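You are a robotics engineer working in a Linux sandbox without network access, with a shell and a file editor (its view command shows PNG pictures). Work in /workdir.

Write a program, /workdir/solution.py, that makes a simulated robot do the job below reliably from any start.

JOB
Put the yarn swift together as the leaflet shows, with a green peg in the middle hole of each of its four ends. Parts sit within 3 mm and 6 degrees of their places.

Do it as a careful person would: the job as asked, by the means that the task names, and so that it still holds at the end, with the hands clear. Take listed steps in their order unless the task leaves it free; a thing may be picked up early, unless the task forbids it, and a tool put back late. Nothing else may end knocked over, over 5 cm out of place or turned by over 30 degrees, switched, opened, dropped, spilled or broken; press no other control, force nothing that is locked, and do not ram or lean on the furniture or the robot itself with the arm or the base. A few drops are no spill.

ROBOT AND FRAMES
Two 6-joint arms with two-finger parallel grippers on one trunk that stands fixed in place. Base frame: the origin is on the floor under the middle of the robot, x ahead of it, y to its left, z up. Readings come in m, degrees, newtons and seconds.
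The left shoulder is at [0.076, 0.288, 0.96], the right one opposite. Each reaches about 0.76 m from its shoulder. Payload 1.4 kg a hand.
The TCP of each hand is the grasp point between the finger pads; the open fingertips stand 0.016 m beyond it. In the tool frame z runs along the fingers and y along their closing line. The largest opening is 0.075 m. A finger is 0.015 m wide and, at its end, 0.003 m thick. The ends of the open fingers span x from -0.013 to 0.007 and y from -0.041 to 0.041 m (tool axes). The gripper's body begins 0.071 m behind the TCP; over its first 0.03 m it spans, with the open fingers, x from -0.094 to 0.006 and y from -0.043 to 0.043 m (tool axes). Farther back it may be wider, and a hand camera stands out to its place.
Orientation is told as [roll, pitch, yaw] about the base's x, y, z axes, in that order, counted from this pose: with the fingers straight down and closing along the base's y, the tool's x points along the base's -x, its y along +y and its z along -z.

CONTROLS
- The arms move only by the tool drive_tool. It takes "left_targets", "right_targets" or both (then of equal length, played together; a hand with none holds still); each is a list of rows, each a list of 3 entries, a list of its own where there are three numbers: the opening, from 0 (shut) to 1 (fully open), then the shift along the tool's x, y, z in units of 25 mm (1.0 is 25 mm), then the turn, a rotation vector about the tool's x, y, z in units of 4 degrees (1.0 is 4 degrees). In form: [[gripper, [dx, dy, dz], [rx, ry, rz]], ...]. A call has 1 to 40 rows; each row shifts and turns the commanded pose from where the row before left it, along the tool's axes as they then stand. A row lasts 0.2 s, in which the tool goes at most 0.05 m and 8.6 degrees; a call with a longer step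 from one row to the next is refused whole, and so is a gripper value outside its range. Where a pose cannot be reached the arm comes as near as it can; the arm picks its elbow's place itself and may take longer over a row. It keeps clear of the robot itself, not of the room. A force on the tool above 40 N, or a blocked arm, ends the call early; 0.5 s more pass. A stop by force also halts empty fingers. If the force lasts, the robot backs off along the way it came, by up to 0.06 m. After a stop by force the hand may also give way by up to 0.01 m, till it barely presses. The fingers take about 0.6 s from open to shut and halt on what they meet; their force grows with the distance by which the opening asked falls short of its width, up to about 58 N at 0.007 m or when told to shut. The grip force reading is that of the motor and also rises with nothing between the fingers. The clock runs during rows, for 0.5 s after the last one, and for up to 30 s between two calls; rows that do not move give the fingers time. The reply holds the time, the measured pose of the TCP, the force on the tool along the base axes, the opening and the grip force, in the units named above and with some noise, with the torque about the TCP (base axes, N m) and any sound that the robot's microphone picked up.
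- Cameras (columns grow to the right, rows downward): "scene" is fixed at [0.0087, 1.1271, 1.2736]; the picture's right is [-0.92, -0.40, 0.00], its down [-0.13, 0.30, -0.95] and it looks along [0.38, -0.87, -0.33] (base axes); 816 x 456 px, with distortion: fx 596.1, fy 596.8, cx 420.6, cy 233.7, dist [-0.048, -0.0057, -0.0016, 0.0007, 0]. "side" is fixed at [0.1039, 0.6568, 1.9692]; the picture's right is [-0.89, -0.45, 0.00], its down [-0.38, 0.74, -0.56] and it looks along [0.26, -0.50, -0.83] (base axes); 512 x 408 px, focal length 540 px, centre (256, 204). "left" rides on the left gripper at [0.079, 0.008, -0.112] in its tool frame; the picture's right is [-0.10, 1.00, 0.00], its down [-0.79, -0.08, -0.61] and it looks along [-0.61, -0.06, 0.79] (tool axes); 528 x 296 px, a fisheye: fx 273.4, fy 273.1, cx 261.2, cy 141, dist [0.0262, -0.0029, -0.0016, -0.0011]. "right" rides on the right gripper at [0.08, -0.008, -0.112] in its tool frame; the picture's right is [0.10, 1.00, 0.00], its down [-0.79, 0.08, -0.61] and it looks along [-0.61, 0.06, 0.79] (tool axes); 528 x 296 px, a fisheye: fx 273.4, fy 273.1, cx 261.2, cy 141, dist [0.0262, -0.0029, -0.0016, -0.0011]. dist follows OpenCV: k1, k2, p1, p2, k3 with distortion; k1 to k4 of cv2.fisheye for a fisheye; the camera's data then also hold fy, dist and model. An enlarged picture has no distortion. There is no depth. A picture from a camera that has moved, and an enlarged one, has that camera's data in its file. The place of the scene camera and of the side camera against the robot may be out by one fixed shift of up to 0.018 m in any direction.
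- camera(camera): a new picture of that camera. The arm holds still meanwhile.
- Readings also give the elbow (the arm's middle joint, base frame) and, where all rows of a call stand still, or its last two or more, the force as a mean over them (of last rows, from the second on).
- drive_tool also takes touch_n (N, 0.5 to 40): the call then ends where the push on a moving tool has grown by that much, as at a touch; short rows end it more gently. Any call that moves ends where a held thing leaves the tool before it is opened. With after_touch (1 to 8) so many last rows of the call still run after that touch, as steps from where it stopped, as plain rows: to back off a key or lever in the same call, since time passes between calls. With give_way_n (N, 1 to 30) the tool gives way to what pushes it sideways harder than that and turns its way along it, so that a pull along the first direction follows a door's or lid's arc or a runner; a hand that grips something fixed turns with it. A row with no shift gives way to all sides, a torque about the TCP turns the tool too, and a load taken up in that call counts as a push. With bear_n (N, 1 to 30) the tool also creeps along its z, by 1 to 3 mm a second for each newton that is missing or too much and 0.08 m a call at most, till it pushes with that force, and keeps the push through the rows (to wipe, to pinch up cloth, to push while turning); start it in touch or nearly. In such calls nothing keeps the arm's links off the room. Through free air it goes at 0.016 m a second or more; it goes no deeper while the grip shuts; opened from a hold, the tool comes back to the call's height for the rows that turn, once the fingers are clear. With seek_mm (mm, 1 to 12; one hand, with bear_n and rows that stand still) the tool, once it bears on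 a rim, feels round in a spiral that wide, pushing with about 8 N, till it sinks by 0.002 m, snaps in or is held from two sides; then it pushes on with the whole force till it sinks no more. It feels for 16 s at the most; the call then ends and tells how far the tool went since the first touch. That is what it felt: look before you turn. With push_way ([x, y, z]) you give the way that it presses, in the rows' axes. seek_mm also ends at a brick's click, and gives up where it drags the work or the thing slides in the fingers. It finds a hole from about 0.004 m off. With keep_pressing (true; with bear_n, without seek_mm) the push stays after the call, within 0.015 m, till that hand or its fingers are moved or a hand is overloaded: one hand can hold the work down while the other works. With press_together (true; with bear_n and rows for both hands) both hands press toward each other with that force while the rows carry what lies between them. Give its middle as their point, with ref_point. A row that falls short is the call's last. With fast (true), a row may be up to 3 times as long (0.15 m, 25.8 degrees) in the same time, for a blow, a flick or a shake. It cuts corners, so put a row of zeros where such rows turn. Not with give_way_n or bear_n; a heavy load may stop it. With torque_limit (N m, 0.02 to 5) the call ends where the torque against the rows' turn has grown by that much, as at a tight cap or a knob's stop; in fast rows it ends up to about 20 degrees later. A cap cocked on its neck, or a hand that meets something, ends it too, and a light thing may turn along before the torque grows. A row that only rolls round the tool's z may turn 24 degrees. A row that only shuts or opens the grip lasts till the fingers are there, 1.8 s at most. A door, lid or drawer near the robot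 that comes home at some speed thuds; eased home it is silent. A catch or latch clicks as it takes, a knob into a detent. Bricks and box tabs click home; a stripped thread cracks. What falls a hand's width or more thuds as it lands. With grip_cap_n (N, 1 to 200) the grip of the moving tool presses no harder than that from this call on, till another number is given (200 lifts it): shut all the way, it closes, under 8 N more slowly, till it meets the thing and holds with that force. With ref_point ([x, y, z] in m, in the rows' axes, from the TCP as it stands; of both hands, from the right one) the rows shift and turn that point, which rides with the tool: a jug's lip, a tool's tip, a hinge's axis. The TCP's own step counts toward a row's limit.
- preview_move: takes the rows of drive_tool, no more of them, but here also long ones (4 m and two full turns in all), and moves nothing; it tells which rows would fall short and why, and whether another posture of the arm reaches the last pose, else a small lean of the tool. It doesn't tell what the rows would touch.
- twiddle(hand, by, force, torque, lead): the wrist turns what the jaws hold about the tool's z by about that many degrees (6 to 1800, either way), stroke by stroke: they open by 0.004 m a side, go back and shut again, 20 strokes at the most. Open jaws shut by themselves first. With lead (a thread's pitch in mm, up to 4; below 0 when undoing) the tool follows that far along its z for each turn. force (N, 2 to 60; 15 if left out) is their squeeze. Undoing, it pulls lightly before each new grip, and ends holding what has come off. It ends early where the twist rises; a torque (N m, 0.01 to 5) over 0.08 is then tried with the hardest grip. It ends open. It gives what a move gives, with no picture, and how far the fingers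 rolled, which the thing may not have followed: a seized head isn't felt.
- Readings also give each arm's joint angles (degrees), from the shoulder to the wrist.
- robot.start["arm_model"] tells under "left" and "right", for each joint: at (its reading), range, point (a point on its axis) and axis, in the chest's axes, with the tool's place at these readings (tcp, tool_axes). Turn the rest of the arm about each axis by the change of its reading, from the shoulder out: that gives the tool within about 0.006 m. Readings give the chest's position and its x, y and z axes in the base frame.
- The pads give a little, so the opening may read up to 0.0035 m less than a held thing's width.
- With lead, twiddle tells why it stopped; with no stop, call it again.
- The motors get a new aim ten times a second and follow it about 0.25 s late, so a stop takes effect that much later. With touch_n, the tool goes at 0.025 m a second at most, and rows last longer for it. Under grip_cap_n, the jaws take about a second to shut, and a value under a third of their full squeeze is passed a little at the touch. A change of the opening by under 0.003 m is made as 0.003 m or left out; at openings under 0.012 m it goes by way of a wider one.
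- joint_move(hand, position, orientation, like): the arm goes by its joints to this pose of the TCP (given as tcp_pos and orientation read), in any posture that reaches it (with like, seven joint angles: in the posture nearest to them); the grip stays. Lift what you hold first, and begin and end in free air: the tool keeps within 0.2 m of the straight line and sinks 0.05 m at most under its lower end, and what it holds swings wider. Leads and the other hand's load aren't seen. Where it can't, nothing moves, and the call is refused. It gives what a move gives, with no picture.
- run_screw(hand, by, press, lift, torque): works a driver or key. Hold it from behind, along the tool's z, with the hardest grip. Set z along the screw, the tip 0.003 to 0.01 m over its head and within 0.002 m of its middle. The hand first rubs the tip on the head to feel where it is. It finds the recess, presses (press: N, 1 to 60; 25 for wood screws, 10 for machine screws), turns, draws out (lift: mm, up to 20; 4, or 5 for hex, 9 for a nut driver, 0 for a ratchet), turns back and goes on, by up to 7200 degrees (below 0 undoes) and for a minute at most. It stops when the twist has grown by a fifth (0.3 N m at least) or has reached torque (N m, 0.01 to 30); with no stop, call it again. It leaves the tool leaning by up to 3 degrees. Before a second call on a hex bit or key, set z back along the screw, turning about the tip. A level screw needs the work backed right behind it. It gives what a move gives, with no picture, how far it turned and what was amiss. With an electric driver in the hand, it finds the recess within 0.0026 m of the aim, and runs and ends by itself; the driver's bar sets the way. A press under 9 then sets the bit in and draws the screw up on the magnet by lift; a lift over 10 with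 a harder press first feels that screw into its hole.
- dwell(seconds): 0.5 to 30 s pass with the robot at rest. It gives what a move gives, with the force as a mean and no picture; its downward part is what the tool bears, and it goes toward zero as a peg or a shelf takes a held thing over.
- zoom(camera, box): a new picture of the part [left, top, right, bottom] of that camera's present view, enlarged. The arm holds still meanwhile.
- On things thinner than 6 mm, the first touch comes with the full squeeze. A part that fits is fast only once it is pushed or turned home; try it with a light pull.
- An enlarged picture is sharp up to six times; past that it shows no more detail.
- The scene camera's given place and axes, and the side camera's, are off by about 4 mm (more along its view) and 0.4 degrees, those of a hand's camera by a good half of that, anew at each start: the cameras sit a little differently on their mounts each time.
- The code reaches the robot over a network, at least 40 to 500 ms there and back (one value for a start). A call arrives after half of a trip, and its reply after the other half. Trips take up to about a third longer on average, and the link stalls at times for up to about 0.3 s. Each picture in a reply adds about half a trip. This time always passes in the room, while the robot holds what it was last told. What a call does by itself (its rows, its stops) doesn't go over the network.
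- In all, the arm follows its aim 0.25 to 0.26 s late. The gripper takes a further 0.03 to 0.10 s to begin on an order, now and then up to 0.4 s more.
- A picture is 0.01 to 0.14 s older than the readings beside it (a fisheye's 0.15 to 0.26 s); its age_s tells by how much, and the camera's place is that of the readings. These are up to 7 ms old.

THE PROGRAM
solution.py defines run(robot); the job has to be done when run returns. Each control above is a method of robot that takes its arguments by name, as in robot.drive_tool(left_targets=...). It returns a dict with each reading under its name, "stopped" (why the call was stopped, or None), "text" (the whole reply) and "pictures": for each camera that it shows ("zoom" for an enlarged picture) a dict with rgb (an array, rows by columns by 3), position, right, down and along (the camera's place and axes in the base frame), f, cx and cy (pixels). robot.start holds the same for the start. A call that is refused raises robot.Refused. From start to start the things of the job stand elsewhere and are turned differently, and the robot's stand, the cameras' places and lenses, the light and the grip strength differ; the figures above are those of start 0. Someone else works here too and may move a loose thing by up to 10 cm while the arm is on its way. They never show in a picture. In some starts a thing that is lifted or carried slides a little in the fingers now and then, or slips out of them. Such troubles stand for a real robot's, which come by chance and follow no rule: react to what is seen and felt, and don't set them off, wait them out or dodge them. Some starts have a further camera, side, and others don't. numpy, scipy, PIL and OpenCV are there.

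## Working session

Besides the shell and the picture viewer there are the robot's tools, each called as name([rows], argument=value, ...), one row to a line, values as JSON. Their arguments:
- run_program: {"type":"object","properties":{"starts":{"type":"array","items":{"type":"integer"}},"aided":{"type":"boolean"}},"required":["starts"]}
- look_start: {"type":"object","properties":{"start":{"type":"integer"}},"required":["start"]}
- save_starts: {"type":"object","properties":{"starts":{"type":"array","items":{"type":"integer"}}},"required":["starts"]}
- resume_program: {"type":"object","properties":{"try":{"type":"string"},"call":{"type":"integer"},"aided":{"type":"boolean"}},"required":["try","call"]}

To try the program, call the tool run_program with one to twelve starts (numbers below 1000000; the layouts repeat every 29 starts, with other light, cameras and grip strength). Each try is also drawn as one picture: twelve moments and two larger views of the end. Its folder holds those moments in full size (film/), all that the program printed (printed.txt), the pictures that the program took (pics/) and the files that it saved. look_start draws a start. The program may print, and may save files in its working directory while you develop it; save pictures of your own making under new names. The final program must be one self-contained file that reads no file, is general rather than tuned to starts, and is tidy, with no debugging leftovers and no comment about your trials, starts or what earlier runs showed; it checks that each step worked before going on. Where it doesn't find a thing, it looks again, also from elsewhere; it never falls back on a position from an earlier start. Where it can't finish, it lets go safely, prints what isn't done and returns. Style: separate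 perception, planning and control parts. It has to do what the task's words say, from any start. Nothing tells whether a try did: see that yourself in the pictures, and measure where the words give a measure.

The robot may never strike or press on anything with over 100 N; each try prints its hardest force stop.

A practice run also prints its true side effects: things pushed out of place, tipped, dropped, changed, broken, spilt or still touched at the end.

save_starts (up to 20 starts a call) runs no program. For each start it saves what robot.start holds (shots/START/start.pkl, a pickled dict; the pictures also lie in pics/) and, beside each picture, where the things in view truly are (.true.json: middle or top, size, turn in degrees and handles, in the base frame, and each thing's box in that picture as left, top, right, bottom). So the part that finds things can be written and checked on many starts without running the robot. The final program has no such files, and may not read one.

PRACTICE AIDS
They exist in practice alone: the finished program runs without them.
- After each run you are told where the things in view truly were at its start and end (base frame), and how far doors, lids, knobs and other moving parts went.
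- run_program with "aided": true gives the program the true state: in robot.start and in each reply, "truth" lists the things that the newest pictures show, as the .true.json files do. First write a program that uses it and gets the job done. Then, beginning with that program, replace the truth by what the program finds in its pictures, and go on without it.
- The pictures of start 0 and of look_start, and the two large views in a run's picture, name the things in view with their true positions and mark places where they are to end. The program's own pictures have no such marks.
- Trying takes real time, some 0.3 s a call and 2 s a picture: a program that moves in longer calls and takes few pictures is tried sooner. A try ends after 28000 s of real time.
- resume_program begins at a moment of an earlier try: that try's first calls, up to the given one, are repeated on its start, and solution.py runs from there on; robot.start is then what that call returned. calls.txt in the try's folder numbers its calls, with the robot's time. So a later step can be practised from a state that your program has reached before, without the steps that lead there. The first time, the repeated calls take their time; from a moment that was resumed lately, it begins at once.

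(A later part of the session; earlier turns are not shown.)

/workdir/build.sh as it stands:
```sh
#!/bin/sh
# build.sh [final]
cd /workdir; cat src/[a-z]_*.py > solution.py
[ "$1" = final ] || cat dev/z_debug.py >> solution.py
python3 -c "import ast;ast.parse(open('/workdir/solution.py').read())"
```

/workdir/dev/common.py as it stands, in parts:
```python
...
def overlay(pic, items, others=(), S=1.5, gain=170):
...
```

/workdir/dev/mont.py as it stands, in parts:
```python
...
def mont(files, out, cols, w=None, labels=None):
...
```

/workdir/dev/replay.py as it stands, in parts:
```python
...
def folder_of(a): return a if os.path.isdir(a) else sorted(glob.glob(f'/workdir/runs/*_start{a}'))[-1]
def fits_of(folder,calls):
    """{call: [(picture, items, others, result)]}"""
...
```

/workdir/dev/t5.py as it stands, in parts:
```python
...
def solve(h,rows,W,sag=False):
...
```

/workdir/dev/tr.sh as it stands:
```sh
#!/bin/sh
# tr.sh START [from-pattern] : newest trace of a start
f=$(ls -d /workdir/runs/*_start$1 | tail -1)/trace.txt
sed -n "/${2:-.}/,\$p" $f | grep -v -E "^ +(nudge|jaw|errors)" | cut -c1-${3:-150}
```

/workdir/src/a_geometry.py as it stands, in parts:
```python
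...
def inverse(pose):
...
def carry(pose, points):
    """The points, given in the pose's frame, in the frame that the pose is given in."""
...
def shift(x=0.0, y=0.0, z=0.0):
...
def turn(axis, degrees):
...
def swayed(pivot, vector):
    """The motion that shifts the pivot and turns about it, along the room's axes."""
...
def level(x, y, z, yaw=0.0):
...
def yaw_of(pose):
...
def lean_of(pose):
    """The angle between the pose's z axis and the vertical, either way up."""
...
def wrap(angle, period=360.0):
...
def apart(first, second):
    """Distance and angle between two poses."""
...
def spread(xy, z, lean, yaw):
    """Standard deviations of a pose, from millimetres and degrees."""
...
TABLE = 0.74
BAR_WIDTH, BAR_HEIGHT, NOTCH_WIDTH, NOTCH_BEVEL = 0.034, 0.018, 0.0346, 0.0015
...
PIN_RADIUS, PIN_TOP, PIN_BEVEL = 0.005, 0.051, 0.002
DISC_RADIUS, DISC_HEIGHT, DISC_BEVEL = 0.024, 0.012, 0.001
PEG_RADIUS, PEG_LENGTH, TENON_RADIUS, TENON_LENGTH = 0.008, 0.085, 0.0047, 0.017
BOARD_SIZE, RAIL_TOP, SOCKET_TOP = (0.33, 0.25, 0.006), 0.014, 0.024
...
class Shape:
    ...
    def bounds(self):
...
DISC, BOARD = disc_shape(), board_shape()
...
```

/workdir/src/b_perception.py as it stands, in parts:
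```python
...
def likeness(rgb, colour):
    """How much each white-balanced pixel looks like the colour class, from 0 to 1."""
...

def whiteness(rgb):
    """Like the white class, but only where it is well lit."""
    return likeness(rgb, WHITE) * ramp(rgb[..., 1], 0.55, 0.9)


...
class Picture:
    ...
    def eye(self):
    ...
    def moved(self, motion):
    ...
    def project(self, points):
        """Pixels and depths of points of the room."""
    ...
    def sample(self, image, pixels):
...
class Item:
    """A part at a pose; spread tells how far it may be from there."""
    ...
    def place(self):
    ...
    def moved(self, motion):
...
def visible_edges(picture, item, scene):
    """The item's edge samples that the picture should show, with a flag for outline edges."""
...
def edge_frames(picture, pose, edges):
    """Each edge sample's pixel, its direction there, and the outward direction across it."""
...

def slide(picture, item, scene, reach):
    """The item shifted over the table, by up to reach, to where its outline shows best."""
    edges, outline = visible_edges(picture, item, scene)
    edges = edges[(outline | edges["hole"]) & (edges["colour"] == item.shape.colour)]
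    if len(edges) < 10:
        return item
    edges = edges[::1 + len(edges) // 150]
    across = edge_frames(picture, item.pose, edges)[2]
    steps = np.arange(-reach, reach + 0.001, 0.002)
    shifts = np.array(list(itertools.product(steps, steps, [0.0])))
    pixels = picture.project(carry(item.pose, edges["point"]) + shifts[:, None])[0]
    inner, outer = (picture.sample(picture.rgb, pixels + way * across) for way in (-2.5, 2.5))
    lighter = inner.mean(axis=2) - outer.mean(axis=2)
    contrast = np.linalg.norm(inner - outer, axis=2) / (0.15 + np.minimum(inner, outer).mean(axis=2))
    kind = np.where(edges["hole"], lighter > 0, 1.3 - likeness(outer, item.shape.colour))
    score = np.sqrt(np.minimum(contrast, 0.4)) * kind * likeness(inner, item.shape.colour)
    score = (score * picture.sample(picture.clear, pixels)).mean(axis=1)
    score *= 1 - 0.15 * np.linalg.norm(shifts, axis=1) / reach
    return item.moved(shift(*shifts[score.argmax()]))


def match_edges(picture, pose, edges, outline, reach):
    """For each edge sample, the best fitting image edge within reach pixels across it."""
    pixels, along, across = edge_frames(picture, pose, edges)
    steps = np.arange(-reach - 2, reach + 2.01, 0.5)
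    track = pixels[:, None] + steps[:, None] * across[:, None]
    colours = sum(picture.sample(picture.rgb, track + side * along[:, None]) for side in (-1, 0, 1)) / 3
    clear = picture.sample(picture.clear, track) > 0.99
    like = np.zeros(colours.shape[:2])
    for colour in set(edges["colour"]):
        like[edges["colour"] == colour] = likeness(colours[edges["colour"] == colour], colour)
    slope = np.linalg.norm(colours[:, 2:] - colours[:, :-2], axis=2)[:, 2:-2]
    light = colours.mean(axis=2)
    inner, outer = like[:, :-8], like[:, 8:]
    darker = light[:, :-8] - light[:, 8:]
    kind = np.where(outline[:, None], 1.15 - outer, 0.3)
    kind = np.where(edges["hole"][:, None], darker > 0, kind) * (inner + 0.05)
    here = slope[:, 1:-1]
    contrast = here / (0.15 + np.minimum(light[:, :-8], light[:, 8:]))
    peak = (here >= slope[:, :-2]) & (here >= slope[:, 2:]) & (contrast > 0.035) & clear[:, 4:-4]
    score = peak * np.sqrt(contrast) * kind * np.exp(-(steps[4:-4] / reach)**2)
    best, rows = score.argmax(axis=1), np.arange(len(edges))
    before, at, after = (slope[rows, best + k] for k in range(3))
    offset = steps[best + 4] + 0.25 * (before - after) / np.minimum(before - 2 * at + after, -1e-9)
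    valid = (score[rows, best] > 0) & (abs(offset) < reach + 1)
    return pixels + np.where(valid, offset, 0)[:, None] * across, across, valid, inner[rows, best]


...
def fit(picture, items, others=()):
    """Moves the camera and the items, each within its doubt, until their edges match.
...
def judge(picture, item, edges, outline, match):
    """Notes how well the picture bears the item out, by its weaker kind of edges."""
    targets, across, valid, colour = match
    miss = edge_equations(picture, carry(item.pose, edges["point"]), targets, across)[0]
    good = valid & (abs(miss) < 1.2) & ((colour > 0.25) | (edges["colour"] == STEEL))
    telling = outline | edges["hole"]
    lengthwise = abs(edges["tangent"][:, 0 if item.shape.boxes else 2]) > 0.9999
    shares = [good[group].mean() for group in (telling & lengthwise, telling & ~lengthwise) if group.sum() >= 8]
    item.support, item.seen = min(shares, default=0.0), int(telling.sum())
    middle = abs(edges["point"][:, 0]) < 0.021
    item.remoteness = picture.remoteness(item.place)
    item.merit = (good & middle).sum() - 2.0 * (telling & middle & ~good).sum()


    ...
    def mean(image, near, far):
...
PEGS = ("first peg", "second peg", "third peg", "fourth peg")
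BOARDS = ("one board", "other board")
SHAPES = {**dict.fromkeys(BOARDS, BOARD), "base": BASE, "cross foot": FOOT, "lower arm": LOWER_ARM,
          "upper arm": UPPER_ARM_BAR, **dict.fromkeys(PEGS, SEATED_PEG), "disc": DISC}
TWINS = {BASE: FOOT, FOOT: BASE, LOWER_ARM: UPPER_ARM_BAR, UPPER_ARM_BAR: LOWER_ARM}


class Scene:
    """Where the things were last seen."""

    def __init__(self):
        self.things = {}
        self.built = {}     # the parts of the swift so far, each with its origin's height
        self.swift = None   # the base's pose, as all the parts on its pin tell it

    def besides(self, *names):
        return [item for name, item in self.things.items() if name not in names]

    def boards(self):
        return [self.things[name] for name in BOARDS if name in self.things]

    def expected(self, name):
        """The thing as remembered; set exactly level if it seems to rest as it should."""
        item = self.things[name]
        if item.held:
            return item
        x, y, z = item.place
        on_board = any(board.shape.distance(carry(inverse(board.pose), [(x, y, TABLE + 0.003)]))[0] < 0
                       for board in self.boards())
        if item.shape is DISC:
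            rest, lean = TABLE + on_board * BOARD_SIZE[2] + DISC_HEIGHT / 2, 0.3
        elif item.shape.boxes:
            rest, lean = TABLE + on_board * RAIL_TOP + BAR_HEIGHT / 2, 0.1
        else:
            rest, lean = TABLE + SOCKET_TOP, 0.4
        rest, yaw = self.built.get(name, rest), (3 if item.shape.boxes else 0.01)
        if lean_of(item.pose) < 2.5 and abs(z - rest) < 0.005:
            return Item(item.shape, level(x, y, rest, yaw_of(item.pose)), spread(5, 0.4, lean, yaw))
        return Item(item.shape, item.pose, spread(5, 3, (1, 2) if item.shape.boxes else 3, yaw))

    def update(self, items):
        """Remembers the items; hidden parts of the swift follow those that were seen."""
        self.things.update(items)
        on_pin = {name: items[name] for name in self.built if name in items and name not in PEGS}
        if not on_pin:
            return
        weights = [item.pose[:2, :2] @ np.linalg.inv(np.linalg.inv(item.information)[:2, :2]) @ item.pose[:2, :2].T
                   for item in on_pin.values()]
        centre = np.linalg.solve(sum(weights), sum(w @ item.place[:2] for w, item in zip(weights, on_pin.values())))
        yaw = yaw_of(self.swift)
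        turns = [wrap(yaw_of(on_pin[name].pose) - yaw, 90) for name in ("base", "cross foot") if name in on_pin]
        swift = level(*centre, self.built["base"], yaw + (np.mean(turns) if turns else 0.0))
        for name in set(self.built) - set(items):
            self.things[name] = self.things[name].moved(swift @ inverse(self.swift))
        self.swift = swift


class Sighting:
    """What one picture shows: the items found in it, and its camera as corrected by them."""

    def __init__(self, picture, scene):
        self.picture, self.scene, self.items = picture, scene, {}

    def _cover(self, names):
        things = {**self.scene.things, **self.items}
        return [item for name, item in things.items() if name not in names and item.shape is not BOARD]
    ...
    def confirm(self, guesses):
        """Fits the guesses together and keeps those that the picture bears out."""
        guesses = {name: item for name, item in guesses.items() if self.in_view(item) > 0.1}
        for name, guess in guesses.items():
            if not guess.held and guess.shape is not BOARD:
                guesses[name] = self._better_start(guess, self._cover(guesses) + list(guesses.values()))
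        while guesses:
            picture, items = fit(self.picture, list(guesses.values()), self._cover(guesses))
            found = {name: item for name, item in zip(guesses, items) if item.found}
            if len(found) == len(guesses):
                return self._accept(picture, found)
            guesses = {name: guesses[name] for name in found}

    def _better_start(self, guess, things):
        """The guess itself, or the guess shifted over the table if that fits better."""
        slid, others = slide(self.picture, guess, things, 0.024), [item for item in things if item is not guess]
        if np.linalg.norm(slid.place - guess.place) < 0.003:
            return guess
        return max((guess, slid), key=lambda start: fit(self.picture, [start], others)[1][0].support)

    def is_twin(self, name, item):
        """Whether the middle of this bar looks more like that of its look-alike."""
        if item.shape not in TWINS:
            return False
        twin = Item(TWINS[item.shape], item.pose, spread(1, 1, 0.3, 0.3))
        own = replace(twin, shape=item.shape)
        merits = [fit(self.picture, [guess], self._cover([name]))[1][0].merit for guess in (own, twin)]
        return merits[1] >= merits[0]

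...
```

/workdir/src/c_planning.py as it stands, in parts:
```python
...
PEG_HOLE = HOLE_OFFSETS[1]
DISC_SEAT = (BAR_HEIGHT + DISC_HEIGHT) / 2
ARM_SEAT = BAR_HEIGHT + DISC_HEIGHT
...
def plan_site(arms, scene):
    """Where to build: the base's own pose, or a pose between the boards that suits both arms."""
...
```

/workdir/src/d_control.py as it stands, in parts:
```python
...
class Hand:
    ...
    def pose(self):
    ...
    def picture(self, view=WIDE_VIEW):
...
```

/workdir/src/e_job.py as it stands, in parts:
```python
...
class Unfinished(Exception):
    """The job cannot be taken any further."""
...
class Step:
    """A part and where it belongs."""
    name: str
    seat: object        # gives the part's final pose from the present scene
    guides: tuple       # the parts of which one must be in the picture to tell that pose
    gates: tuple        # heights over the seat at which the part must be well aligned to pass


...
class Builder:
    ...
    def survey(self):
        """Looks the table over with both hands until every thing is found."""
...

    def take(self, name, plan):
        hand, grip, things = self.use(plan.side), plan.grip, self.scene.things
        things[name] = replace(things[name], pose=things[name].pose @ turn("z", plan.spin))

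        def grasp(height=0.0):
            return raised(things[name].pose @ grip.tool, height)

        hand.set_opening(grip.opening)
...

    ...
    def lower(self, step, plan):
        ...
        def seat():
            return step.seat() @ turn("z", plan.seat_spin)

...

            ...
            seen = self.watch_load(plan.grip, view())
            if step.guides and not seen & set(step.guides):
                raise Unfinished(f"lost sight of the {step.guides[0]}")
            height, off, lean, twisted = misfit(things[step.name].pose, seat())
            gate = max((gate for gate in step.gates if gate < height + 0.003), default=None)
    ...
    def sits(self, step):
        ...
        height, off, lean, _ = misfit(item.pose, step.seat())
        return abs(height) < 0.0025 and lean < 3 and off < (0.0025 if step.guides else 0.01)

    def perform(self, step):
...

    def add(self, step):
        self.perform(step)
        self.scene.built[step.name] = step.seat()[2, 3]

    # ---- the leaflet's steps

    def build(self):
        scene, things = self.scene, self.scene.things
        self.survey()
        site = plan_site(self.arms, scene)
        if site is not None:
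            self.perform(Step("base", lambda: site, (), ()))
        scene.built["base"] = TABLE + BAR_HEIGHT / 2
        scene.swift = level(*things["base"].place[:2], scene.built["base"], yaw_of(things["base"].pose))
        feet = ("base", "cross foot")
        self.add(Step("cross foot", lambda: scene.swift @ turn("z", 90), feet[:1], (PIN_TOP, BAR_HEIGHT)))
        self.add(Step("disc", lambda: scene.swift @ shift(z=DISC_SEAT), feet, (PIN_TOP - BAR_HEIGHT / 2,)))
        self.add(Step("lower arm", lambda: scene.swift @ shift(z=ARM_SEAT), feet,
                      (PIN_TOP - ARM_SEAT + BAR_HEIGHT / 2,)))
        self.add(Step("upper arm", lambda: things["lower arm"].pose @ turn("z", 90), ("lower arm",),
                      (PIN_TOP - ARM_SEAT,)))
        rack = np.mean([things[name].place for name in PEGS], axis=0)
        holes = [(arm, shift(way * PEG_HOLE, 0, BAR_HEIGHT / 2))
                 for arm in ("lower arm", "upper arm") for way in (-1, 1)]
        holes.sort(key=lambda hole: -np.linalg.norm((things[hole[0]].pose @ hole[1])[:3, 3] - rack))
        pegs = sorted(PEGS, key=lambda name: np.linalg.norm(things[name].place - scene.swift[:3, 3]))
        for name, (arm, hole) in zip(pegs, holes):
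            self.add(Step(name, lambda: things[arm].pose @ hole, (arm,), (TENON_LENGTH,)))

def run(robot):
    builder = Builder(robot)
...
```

View /workdir/dev/m1.png

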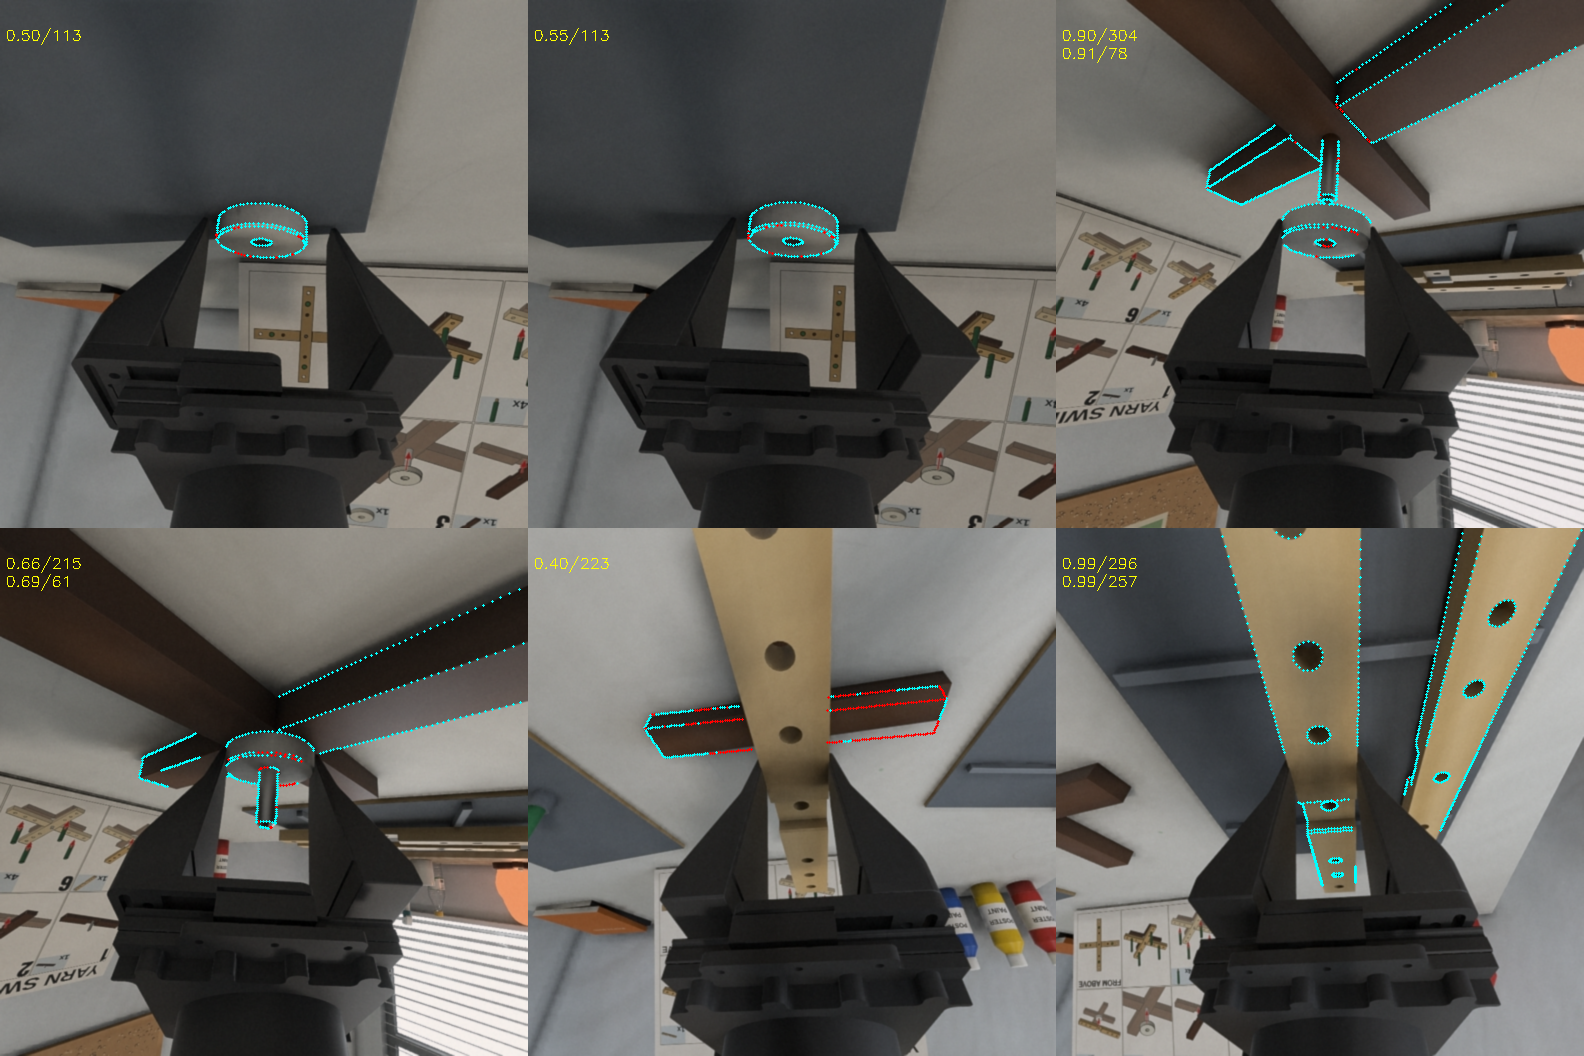

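```bash
cd /workdir && python3 - <<'EOF'
p='src/b_perception.py'; s=open(p).read()
old=s[s.index("def slide("):s.index("def match_edges(")]
new='''def slide(picture, items, scene, reach=0.024):
    """The motion over the table that brings the items to where their outlines show best."""
    samples = []
    for item in items:
        edges, outline = visible_edges(picture, item, scene)
        edges = edges[(outline | edges["hole"]) & (edges["colour"] == item.shape.colour)]
        samples.append((edges, carry(item.pose, edges["point"]), edge_frames(picture, item.pose, edges)[2]))
    edges, points, across = (np.concatenate(part) for part in zip(*samples))
    if len(edges) < 10:
        return np.eye(4)
    edges, points, across = (part[::1 + len(part) // 120] for part in (edges, points, across))
    steps = np.arange(-reach, reach + 0.001, 0.002)
    shifts = np.array(list(itertools.product(steps, steps, [0.0])))
    best = (-1.0, None)
    for yaw in np.arange(-6, 6.1, 1.5) if items[0].shape.boxes else [0.0]:
        turned = swayed(items[0].place, np.radians([0, 0, 0, 0, 0, yaw]))
        pixels = picture.project(carry(turned, points) + shifts[:, None])[0]
        inner, outer = (picture.sample(picture.rgb, pixels + way * across) for way in (-2.5, 2.5))
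        lighter = inner.mean(axis=2) - outer.mean(axis=2)
        contrast = np.linalg.norm(inner - outer, axis=2) / (0.15 + np.minimum(inner, outer).mean(axis=2))
        kind = np.where(edges["hole"], lighter > 0, 1.3 - likenesses(outer, edges["colour"]))
        score = np.sqrt(np.minimum(contrast, 0.4)) * kind * likenesses(inner, edges["colour"])
        score = (score * picture.sample(picture.clear, pixels)).mean(axis=1)
        score *= 1 - 0.15 * np.linalg.norm(shifts, axis=1) / reach - 0.01 * abs(yaw)
        if score.max() > best[0]:
            best = score.max(), shift(*shifts[score.argmax()]) @ turned
    return best[1]


'''
s=s.replace(old,new)
s=s.replace('''def whiteness(rgb):''','''def likenesses(rgb, colours):
    """The likeness of each column of pixels to its own colour class."""
    like = np.zeros(rgb.shape[:2])
    for colour in set(colours):
        like[:, colours == colour] = likeness(rgb[:, colours == colour], colour)
    return like


def whiteness(rgb):''')
s=s.replace('''    like = np.zeros(colours.shape[:2])
    for colour in set(edges["colour"]):
        like[edges["colour"] == colour] = likeness(colours[edges["colour"] == colour], colour)
''','''    like = likenesses(colours.swapaxes(0, 1), edges["colour"]).T
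''')
s=s.replace('''    lengthwise = abs(edges["tangent"][:, 0 if item.shape.boxes else 2]) > 0.9999
''','''    lengthwise = abs(edges["tangent"][:, np.subtract(*item.shape.bounds()).argmin()]) > 0.9999
''')
old=s[s.index("class Scene:"):s.index("class Sighting:")]
new='''class Scene:
    """Where the things were last seen."""

    def __init__(self):
        self.things = {}
        self.built = {}     # the parts of the swift so far, each with its place on the base
        self.swift = None   # the base's pose, as all the parts on its pin tell it
        self.spin = 0.0     # how far the arms have turned on the pin

    def besides(self, *names):
        return [item for name, item in self.things.items() if name not in names]

    def boards(self):
        return [self.things[name] for name in BOARDS if name in self.things]

    def place_of(self, name):
        return self.swift @ turn("z", 0.0 if name in STAND else self.spin) @ self.built[name]

    def expected(self, name):
        """The thing as remembered; set exactly level if it seems to rest as it should."""
        item = self.things[name]
        if item.held:
            return item
        x, y, z = item.place
        on_board = any(board.shape.distance(carry(inverse(board.pose), [(x, y, TABLE + 0.003)]))[0] < 0
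                       for board in self.boards())
        if item.shape is DISC:
            rest, lean = TABLE + on_board * BOARD_SIZE[2] + DISC_HEIGHT / 2, 0.3
        elif item.shape.boxes:
            rest, lean = TABLE + on_board * RAIL_TOP + BAR_HEIGHT / 2, 0.1
        else:
            rest, lean = TABLE + SOCKET_TOP, 0.4
        yaw = 3 if item.shape.boxes else 0.01
        if name in self.built:
            return Item(item.shape, self.place_of(name), spread(3, 0.4, lean, yaw))
        if lean_of(item.pose) < 2.5 and abs(z - rest) < 0.005:
            return Item(item.shape, level(x, y, rest, yaw_of(item.pose)), spread(5, 0.4, lean, yaw))
        return Item(item.shape, item.pose, spread(5, 3, (1, 2) if item.shape.boxes else 3, yaw))

    def update(self, items):
        """Remembers the items; hidden parts of the swift follow those that were seen."""
        self.things.update(items)
        on_pin = {name: items[name] for name in self.built if name in items and name not in PEGS}
        if not on_pin:
            return

        def turned(names):
            turns = [wrap(yaw_of(on_pin[name].pose) - yaw_of(self.place_of(name)), 180)
                     for name in names if name in on_pin]
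            return np.mean(turns) if turns else 0.0

        weights = [item.pose[:2, :2] @ np.linalg.inv(np.linalg.inv(item.information)[:2, :2]) @ item.pose[:2, :2].T
                   for item in on_pin.values()]
        centre = np.linalg.solve(sum(weights), sum(w @ item.place[:2] for w, item in zip(weights, on_pin.values())))
        self.swift = level(*centre, self.swift[2, 3], yaw_of(self.swift) + turned(FEET))
        self.spin += turned(ARMS)
        for name in set(self.built) - set(items):
            self.things[name] = replace(self.things[name], pose=self.place_of(name))


'''
s=s.replace(old,new)
s=s.replace('''BOARDS = ("one board", "other board")
''','''BOARDS = ("one board", "other board")
FEET, ARMS = ("base", "cross foot"), ("lower arm", "upper arm")
STAND = (*FEET, "disc")
''')
old=s[s.index("        for name, guess in guesses.items():\n            if not guess.held"):s.index("        while guesses:")]
new='''        swift = [name for name in self.scene.built if name in guesses]
        loose = [[name] for name, item in guesses.items()
                 if name not in swift and not item.held and item.shape is not BOARD]
        for group in [swift] * bool(swift) + loose:
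            others = self._cover(guesses) + [item for name, item in guesses.items() if name not in group]
            guesses.update(zip(group, self._better_start([guesses[name] for name in group], others)))
'''
s=s.replace(old,new)
old=s[s.index("    def _better_start("):s.index("    def is_twin(")]
new='''    def _better_start(self, guesses, others):
        """The guesses as they are, or shifted over the table together if that fits better."""
        motion = slide(self.picture, guesses, guesses + others)
        slid = [guess.moved(motion) for guess in guesses]
        distance, angle = apart(guesses[0].pose, slid[0].pose)
        if distance < 0.003 and angle < 1:
            return guesses

        def borne_out(start):
            items = fit(self.picture, start, others)[1]
            return sum(item.support * item.seen for item in items) / (10 + sum(item.seen for item in items))

        return max(guesses, slid, key=borne_out)

'''
s=s.replace(old,new)
open(p,'w').write(s)
p='src/e_job.py'; s=open(p).read()
s=s.replace('''    seat: object        # gives the part's final pose from the present scene
    guides: tuple       # the parts of which one must be in the picture to tell that pose
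''','''    place: np.ndarray   # the part's final pose, in the frame of its host
    host: str           # the part that it goes into; None for the swift's axis or the table
''')
s=s.replace("step.seat()","self.seat(step)")
s=s.replace('''            if step.guides and not seen & set(step.guides):
                raise Unfinished(f"lost sight of the {step.guides[0]}")
''','''            if self.scene.built and not seen & ({step.host} if step.host else set(FEET)):
                raise Unfinished("lost sight of the swift")
''')
s=s.replace("(0.0025 if step.guides else 0.01)","(0.0025 if self.scene.built else 0.01)")
s=s.replace('''    def take(self, name, plan):''','''    def seat(self, step):
        return (self.scene.things[step.host].pose if step.host else self.scene.swift) @ step.place

    def take(self, name, plan):''')
old=s[s.index("    def add(self, step):"):s.index("def run(robot)")]
new='''    def add(self, step):
        self.perform(step)
        self.scene.built[step.name] = self.scene.built.get(step.host, np.eye(4)) @ step.place

    # ---- the leaflet's steps

    def build(self):
        scene, things = self.scene, self.scene.things
        self.survey()
        scene.swift = plan_site(self.arms, scene)
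        if scene.swift is not None:
            self.perform(Step("base", np.eye(4), None, ()))
        scene.swift = level(*things["base"].place[:2], TABLE + BAR_HEIGHT / 2, yaw_of(things["base"].pose))
        scene.built["base"] = np.eye(4)
        self.add(Step("cross foot", turn("z", 90), None, (PIN_TOP, BAR_HEIGHT)))
        self.add(Step("disc", shift(z=DISC_SEAT), None, (PIN_TOP - BAR_HEIGHT / 2,)))
        self.add(Step("lower arm", shift(z=ARM_SEAT), None, (PIN_TOP - ARM_SEAT + BAR_HEIGHT / 2,)))
        self.add(Step("upper arm", turn("z", 90), "lower arm", (PIN_TOP - ARM_SEAT,)))
        rack = np.mean([things[name].place for name in PEGS], axis=0)
        holes = [(arm, shift(way * PEG_HOLE, 0, BAR_HEIGHT / 2)) for arm in ARMS for way in (-1, 1)]
        holes.sort(key=lambda hole: -np.linalg.norm((scene.place_of(hole[0]) @ hole[1])[:3, 3] - rack))
        pegs = sorted(PEGS, key=lambda name: np.linalg.norm(things[name].place - scene.swift[:3, 3]))
        for name, (arm, hole) in zip(pegs, holes):
            self.add(Step(name, hole, arm, (TENON_LENGTH,)))


'''
s=s.replace(old,new)
s=s.replace('''        self.scene.built[step.name] = self.scene.built.get(step.host, np.eye(4)) @ step.place
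''','''        self.scene.built[step.name] = self.scene.built.get(step.host, np.eye(4)) @ step.place
        self.scene.update({step.name: self.scene.things[step.name]})
''')
open(p,'w').write(s)
p='dev/z_debug.py'; s=open(p).read()
s=s.replace("step.seat()","self.seat(step)")
open(p,'w').write(s)
EOF
./build.sh; python3 dev/replay.py 0 3 | cut -c1-100
```

```text
3 [['0.90/218/m16'], ['0.91/414/m195'], ['0.91/414/m195'], ['0.91/414/m195'], ['0.90/414/m193'], ['0
```

run_program(starts=[0], aided=true)

```text
start 0: the program ran to its end; ended at 353 s after 226 calls; force stops 0; side effects: swift peg is still touched; picture: runs/014_start0/film.png
truly, at the start (base frame, m): swift base middle [0.494, -0.008, 0.77], turned -12.0 degrees; dark cross foot middle [0.486, 0.196, 0.763], turned -14.0 degrees; bearing disc middle [0.653, -0.287, 0.752], turned -36.0 degrees; swift arm middle [0.505, 0.273, 0.763], turned -14.0 degrees; swift arm middle [0.524, 0.351, 0.763], turned -14.0 degrees; green yarn peg middle [0.411, -0.324, 0.798], turned -84.0 degrees; green yarn peg middle [0.421, -0.423, 0.798], turned -84.0 degrees; green yarn peg middle [0.51, -0.313, 0.798], turned -84.0 degrees; green yarn peg middle [0.521, -0.412, 0.798], turned -84.0 degrees; closet door middle [0.377, -0.766, 1.056], slid to 0.88 (shut 0.0, open 0.88); swift bar board middle [0.505, 0.273, 0.747], turned -104.0 degrees; swift peg board middle [0.516, -0.373, 0.752], turned -84.0 degrees
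truly, at the end (base frame, m): swift base middle [0.455, -0.028, 0.77], turned -1.0 degrees; dark cross foot middle [0.455, -0.028, 0.749], turned -91.0 degrees; bearing disc middle [0.456, -0.029, 0.764], turned 20.0 degrees; swift arm middle [0.456, -0.028, 0.779], turned -1.0 degrees; swift arm middle [0.456, -0.028, 0.779], turned -91.0 degrees; green yarn peg middle [0.41, -0.323, 0.798], turned -84.0 degrees; green yarn peg middle [0.421, -0.423, 0.798], turned -84.0 degrees; green yarn peg middle [0.069, -0.081, 0.94], turned -96.0 degrees; green yarn peg middle [0.521, -0.412, 0.798], turned -84.0 degrees; swift bar board middle [0.505, 0.273, 0.747], turned -104.0 degrees
truly, parts that move: closet door slides from 0 (shut) to 880 (open) mm: 880 at the start, 880 to 880 on the way, 880 at the end
Not finished: lost sight of the first peg in the hand.
```

```bash
cd /workdir && dev/tr.sh 0 "STEP disc" | head -120
```

```text
STEP disc seat [0.442 -0.035 0.764] yaw -1
TAKE disc #82 t=137.2 right tilt 35 x-9 spins 345 45 cost 25 at [0.647 -0.302 0.752]
  #86 r di99 grasp[-7.0 -17.6 52.8][-0.4 0.2 -0.2]
  #88 r di96 grasp[-1.5 -2.8 22.5][-0.2 0.1 -0.1]
  #90 r di94 grasp[1.4 1.6 4.0][-0.1 0.0 0.1]
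  #92 r di81 grasp[-0.4 2.2 -0.6][0.2 0.1 0.1]
  #94 r di85 grasp[-0.2 2.1 -0.8][0.2 0.0 0.0]
  #96 r di83 grasp[-0.1 0.9 -0.9][-0.0 -0.2 0.1]
  #99 r di86 seat[-22.4 -328.6 21.0][0.3 1.1 -59.3] hand[0.8 2.7 1.0][0.2 0.3 -0.1]
  #101 r ba88 di91 ft67 seat[-12.0 4.6 72.7][0.1 -0.4 2.4] hand[0.6 2.8 1.1][0.4 0.1 -0.1]
  #103 r ba92 di95 seat[-2.3 1.4 53.4][0.1 -0.3 0.4] hand[0.6 2.8 1.1][0.3 0.2 -0.1]
  #105 r ba94 di94 seat[-1.1 0.9 53.2][0.2 -0.2 0.1] hand[0.5 2.8 1.1][0.3 0.2 -0.1]
  #107 r ba95 di94 seat[0.7 -0.6 53.4][-0.1 -0.0 -0.2] hand[0.6 2.8 1.1][0.4 0.2 -0.1]
  #109 r ba91 di90 seat[5.9 -1.4 43.3][-0.5 -0.9 -0.2] hand[0.5 2.7 1.2][0.2 0.5 -0.1]
  #111 r ba84 di85 seat[-3.2 0.7 41.6][0.1 1.1 0.3] hand[-0.4 2.9 1.5][0.3 0.7 -0.1]
  #113 r ba93 di81 seat[-3.1 1.0 42.1][0.2 1.0 0.0] hand[-0.3 2.9 1.5][0.3 0.7 -0.1]
  #115 r ba88 di87 seat[-0.1 0.9 45.9][0.2 -0.1 0.1] hand[0.2 2.8 1.3][0.3 0.6 -0.1]
  #117 r ba95 di88 seat[2.9 0.3 43.3][-0.1 -0.8 0.0] hand[0.4 2.8 1.2][0.2 0.7 -0.1]
  #119 r ba89 di88 seat[-0.0 0.1 42.5][-0.1 0.0 -0.2] hand[0.3 2.8 1.2][0.2 0.7 -0.1]
  #121 r ba93 di91 W[6 -3] seat[0.0 -0.1 41.3][-0.1 -0.2 -0.2] hand[0.4 2.8 1.2][0.2 0.8 -0.1]
  #123 r ba77 di87 seat[-1.3 -0.4 34.8][0.3 0.5 0.3] hand[0.2 2.8 1.2][0.4 0.9 -0.1]
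  #125 r ba77 di82 seat[-1.1 -0.4 17.2][0.0 0.4 -0.2] hand[0.6 2.7 1.0][0.1 1.1 -0.1]
  #127 r ba62 di60 W[6 -2] seat[-0.5 -0.1 0.7][-0.2 0.0 -0.2] hand[0.8 2.7 0.9][-0.0 1.1 -0.1]
  #131 r ba92 di91 W[5 -1] sits[1.3 1.6 0.6 44.3]
STEP lower arm seat [0.461 -0.028 0.779] yaw -3
TAKE lower arm #131 t=201.0 left tilt 15 x-45 spins 0 0 cost 1 at [0.500 0.274 0.763]
  #135 l lo99 up99 W[-5 1] grasp[-4.0 -1.5 67.2][-0.1 0.3 0.9]
  #137 l lo99 up99 W[-6 1] grasp[3.4 -0.1 29.7][0.4 -0.4 -0.1]
  #139 l lo98 up98 W[-6 2] grasp[0.2 -1.4 1.3][0.1 0.1 -0.5]
  #142 l lo99 up97 W[-6 1] seat[18.3 304.4 15.3][-0.3 1.5 -10.1] hand[0.3 1.8 -0.6][-0.2 -0.3 0.3]
  #144 l ft98 lo97 W[-1 -3] seat[3.4 4.6 55.7][0.6 1.0 -3.2] hand[0.4 1.8 -0.7][-0.2 -0.3 0.3]
  #146 l ft98 lo96 W[-2 -2] seat[-0.5 -0.2 37.8][0.1 -0.1 0.4] hand[0.4 1.8 -0.7][-0.2 -0.3 0.3]
  #148 l ft98 lo96 W[-2 -2] seat[0.2 -0.2 29.4][0.3 -0.2 0.1] hand[0.4 1.8 -0.7][-0.2 -0.3 0.3]
  #150 l ft98 lo96 W[-2 -2] seat[0.2 0.5 28.6][0.4 -0.4 -0.2] hand[0.4 1.8 -0.7][-0.2 -0.3 0.3]
  #152 l ft98 lo98 W[-1 -2] seat[0.3 0.6 28.5][0.2 -0.1 0.0] hand[0.4 1.8 -0.6][-0.3 -0.4 0.3]
  #154 l ft99 lo94 W[-2 -1] seat[-0.4 0.1 16.5][0.1 0.5 0.5] hand[0.4 1.8 -0.6][-0.2 -0.4 0.3]
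  #156 l ba88 ft96 lo97 W[-2 -1] seat[0.0 -0.3 3.6][-0.2 -0.1 -0.0] hand[0.4 1.8 -0.6][-0.1 -0.3 0.3]
  #158 l ba89 ft99 lo97 W[-2 -1] seat[0.0 -0.4 0.6][-0.2 -0.1 0.0] hand[0.3 1.8 -0.6][-0.1 -0.3 0.3]
  #162 l ba83 di86 ft98 lo99 W[-1 -1] sits[0.7 0.2 0.4 0.0]
STEP upper arm seat [0.453 -0.030 0.780] yaw 90
TAKE upper arm #162 t=252.7 left tilt 15 x-65 spins 0 180 cost 7 at [0.518 0.352 0.763]
  #165 l up99 W[-5 3] grasp[2.3 -3.1 68.5][0.1 -0.7 -0.0]
  #167 l up99 W[-5 3] grasp[1.0 0.9 29.1][0.0 -0.4 0.2]
  #169 l up99 W[-6 3] grasp[0.5 1.1 1.9][0.0 0.1 -0.1]
  #171 l up99 W[-6 2] grasp[-0.3 0.8 -0.2][-0.0 0.2 0.0]
  #174 l up99 W[-4 2] seat[-382.4 57.1 16.0][-0.6 1.0 76.8] hand[0.2 1.0 0.7][0.4 -0.1 -0.7]
  #176 l ba99 lo99 up99 W[-8 -3] seat[-3.6 4.0 46.2][-0.6 0.8 0.3] hand[0.3 1.0 0.6][0.5 -0.1 -0.6]
  #178 l ba99 lo99 up98 W[-9 -3] seat[-0.0 -1.5 27.9][-0.1 0.4 -0.3] hand[0.3 1.0 0.6][0.5 -0.1 -0.6]
  #180 l ba99 lo99 up97 W[-8 -2] seat[0.8 -2.2 26.3][-0.2 0.1 -0.3] hand[0.3 1.0 0.6][0.5 -0.1 -0.6]
  #182 l ba99 lo99 up98 W[-8 -2] seat[1.3 -1.0 27.0][-0.1 -0.2 0.0] hand[0.3 1.0 0.6][0.5 -0.1 -0.6]
  #184 l ba99 lo99 up98 W[-8 -1] seat[0.5 -0.0 27.1][-0.1 -0.1 0.1] hand[0.3 1.0 0.6][0.5 -0.1 -0.6]
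  #186 l ba99 lo99 up96 W[-8 -3] seat[1.3 1.4 20.3][0.4 -0.3 0.1] hand[0.3 1.0 0.6][0.5 -0.1 -0.6]
  #188 l ba99 lo99 up97 W[-8 -2] seat[-0.2 0.0 14.5][-0.4 -0.2 0.3] hand[0.3 1.0 0.6][0.4 -0.1 -0.6]
  #190 l ba95 lo99 up99 W[-9 -2] seat[-0.1 0.4 2.6][-0.2 0.1 0.1] hand[0.4 1.0 0.6][0.5 -0.2 -0.6]
  #192 l ba97 lo99 up99 W[-9 -2] seat[-0.2 0.3 0.1][0.3 -0.4 0.2] hand[0.3 1.1 1.0][0.6 -0.5 -0.6]
  #196 l ba99 lo99 up99 W[-9 -2] sits[0.2 0.3 0.3 0.1]
STEP first peg seat [0.446 -0.135 0.789] yaw -90
TAKE first peg #196 t=299.4 right tilt 20 x0 spins 0 120 cost 0 at [0.503 -0.324 0.764]
  #200 r p188 W[1 -0] grasp[-8.2 -9.9 81.4][0.6 0.2 0.1]
  #202 r p178 W[1 -0] grasp[0.2 -0.5 45.2][0.3 -0.7 0.2]
  #204 r p165 W[5 -0] grasp[-3.9 -0.2 3.9][-0.0 0.6 -0.1]
  #206 r p173 W[4 0] grasp[-1.9 0.2 -3.0][-0.1 0.7 -0.1]
  #208 r p161 W[4 -0] grasp[-0.1 0.3 -3.3][-0.2 -0.0 -0.1]
  #210 r p167 W[4 -0] grasp[-0.7 0.3 -1.6][-0.2 0.2 -0.1]
  #213 r p174 W[0 -1] seat[-32.3 -185.1 14.1][-0.2 0.9 -30.0] hand[-3.1 2.5 2.1][-0.3 0.3 0.1]
  #215 r ba94 p179 ft77 up91 W[3 -3] seat[112.6 178.1 46.0][3.2 0.6 -177.9] hand[-3.9 2.3 3.1][-0.4 1.6 0.1]
   !! 216 right hand out of reach, approached as far as the arm can: row 30 (row 30: joint 6 at its end (1 is at the shoulder); short by 0.001 m and 3
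  #218 r p157 ft98 up94 W[12 -13] seat[78.9 61.4 20.2][9.6 8.0 -46.1] hand[-3.2 2.9 2.3][0.2 0.3 0.1]
   !! 219 right hand out of reach, approached as far as the arm can: row 1 (row 1: joint 6 at its end (1 is at the shoulder); short by 0.005 m and 2.0
  #220 r p161 ft99 up99 W[13 -13] seat[78.9 61.2 19.8][9.5 8.0 -46.1] hand[-3.2 2.9 2.4][0.2 0.2 0.1]
  #222 r p157 ft98 up99 W[13 -13] seat[79.0 61.2 19.6][9.5 8.1 -46.1] hand[-3.2 2.9 2.4][0.2 0.2 0.1]
  #224 r ft99 up99 W[12 -12]
   !! 226 right hand out of reach, approached as far as the arm can: row 3 (row 3: joint 4 at its end (1 is at the shoulder); short by 0.013 m and 5.0
END real 553s cpu 36s calls 226
```

```bash
cd /workdir && sed -n '/#99 /,/#131 /p' runs/014_start0/trace.txt | cut -c1-130; python3 dev/replay.py 0 101:-1 103:-2 127:-1 208:-1 213:-1 215:-1 | cut -c1-250
```

```text
  #99 r di86 seat[-22.4 -328.6 21.0][0.3 1.1 -59.3] hand[0.8 2.7 1.0][0.2 0.3 -0.1]
  #101 r ba88 di91 ft67 seat[-12.0 4.6 72.7][0.1 -0.4 2.4] hand[0.6 2.8 1.1][0.4 0.1 -0.1]
     nudge err[-1.3 0.0 2.2] F[2 1 -0] w46.4
  #103 r ba92 di95 seat[-2.3 1.4 53.4][0.1 -0.3 0.4] hand[0.6 2.8 1.1][0.3 0.2 -0.1]
     nudge err[-1.1 -0.5 -0.7] F[-1 -1 -0] w46.4
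  #105 r ba94 di94 seat[-1.1 0.9 53.2][0.2 -0.2 0.1] hand[0.5 2.8 1.1][0.3 0.2 -0.1]
     nudge err[0.6 0.3 -0.1] F[-1 -1 1] w46.4
  #107 r ba95 di94 seat[0.7 -0.6 53.4][-0.1 -0.0 -0.2] hand[0.6 2.8 1.1][0.4 0.2 -0.1]
     nudge err[5.3 2.9 7.4] F[0 -0 1] w46.4
  #109 r ba91 di90 seat[5.9 -1.4 43.3][-0.5 -0.9 -0.2] hand[0.5 2.7 1.2][0.2 0.5 -0.1]
     nudge err[-2.3 -1.2 -4.9] F[-3 -2 -0] w46.4
  #111 r ba84 di85 seat[-3.2 0.7 41.6][0.1 1.1 0.3] hand[-0.4 2.9 1.5][0.3 0.7 -0.1]
     nudge err[-2.5 -0.4 -4.0] F[-1 0 -0] w46.4
  #113 r ba93 di81 seat[-3.1 1.0 42.1][0.2 1.0 0.0] hand[-0.3 2.9 1.5][0.3 0.7 -0.1]
     nudge err[-0.3 -0.0 -0.4] F[0 0 -1] w46.4
  #115 r ba88 di87 seat[-0.1 0.9 45.9][0.2 -0.1 0.1] hand[0.2 2.8 1.3][0.3 0.6 -0.1]
     nudge err[2.2 1.6 7.2] F[0 -1 0] w46.4
  #117 r ba95 di88 seat[2.9 0.3 43.3][-0.1 -0.8 0.0] hand[0.4 2.8 1.2][0.2 0.7 -0.1]
     nudge err[-0.2 0.3 -3.7] F[-0 0 -1] w46.4
  #119 r ba89 di88 seat[-0.0 0.1 42.5][-0.1 0.0 -0.2] hand[0.3 2.8 1.2][0.2 0.7 -0.1]
     nudge err[1.3 0.3 5.8] F[-0 -0 1] w46.4
  #121 r ba93 di91 W[6 -3] seat[0.0 -0.1 41.3][-0.1 -0.2 -0.2] hand[0.4 2.8 1.2][0.2 0.8 -0.1]
     nudge err[-1.0 -1.2 -4.9] F[-1 -0 -1] w46.4
  #123 r ba77 di87 seat[-1.3 -0.4 34.8][0.3 0.5 0.3] hand[0.2 2.8 1.2][0.4 0.9 -0.1]
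     nudge err[-0.2 -0.7 2.5] F[-0 0 0] w46.4
  #125 r ba77 di82 seat[-1.1 -0.4 17.2][0.0 0.4 -0.2] hand[0.6 2.7 1.0][0.1 1.1 -0.1]
     nudge err[0.2 0.3 1.7] F[-1 -1 3] w46.4
  #127 r ba62 di60 W[6 -2] seat[-0.5 -0.1 0.7][-0.2 0.0 -0.2] hand[0.8 2.7 0.9][-0.0 1.1 -0.1]
     jaw 66 -> 66.4
  #131 r ba92 di91 W[5 -1] sits[1.3 1.6 0.6 44.3]
101 [['0.30/304/m-97', '0.04/191/m-30'], ['0.88/306/m114', '0.67/206/m28'], ['0.88/306/m114', '0.91/78/m57', '0.67/206/m28']]
103 [['0.92/283/m102', '0.95/78/m60', '0.36/208/m28'], ['0.92/282/m101', '0.95/78/m60']]
127 [['0.62/217/m49', '0.60/62/m-11', '0.27/144/m7'], ['0.62/217/m46', '0.60/62/m-11']]
208 [['0.61/199/m184']]
213 [['0.74/162/m114']]
215 [['0.70/23/m0', '0.00/19/m0', '0.00/0/m0', '0.00/94/m2', '0.00/138/m-29'], ['0.94/37/m29', '0.77/31/m0', '0.00/5/m-4', '0.35/84/m15', '0.91/169/m22'], ['0.94/37/m29', '0.79/170/m77', '0.00/5/m-4', '0.77/31/m0', '0.35/84/m15', '0.91/168/m22'], ['0
```

View /workdir/dev/m1.png

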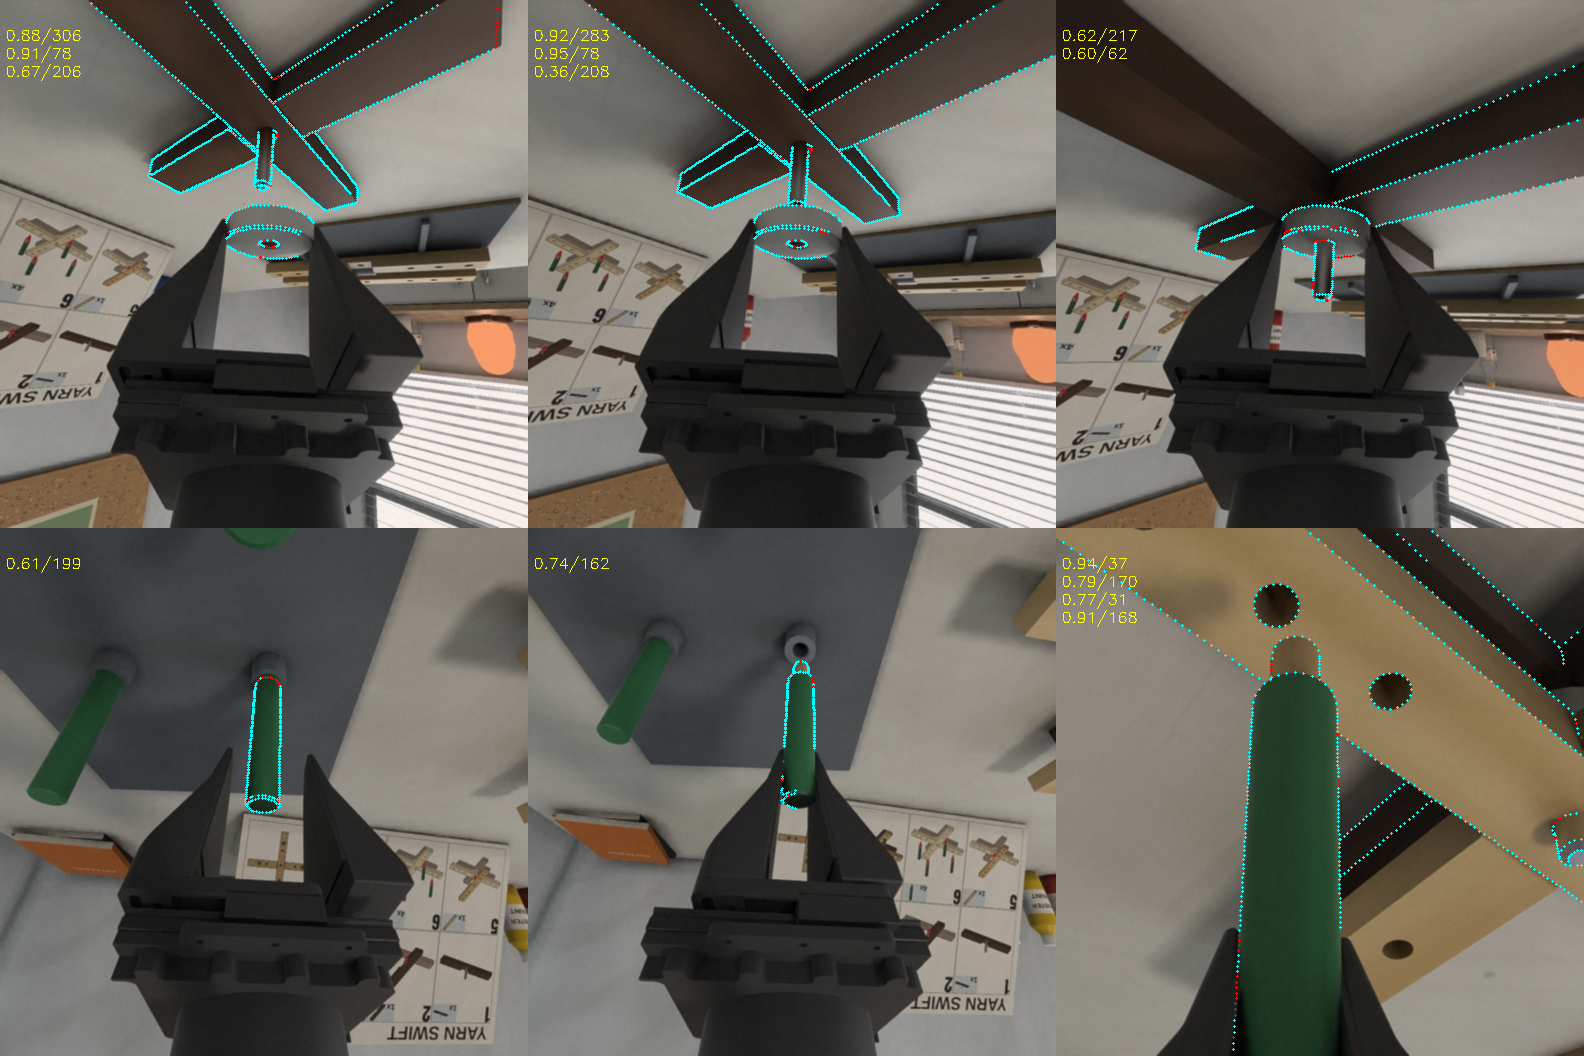

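```bash
cd /workdir && cat > dev/crop.py <<'EOF'
"""crop.py START call:l,t,r,b[:fit] ... enlarged crops, raw and overlaid"""
from replay import *
args=[a.split(':') for a in sys.argv[2:]]
F=fits_of(folder_of(sys.argv[1]),[int(a[0]) for a in args]); top=[];bot=[]
for a in args:
    l,t,r,b=map(int,a[1].split(',')); p,items,others,(q,res)=F[int(a[0])][int(a[2]) if len(a)>2 else -1]
    S=max(1,400//max(r-l,b-t))
    raw=cv2.resize((np.clip(q.rgb[...,::-1]/1.3,0,1)**0.7*255).astype(np.uint8),None,fx=S,fy=S,interpolation=cv2.INTER_CUBIC)
    top.append(raw[t*S:b*S,l*S:r*S]); bot.append(overlay(q,res,others,S=S,gain=230)[t*S:b*S,l*S:r*S])
mont(top+bot,'/workdir/dev/m1.png',len(top))
EOF
python3 dev/crop.py 0 208:230,115,310,195 208:220,220,300,300 213:230,210,310,290 215:175,85,305,215 >/dev/null
```

```text
(no output)
```

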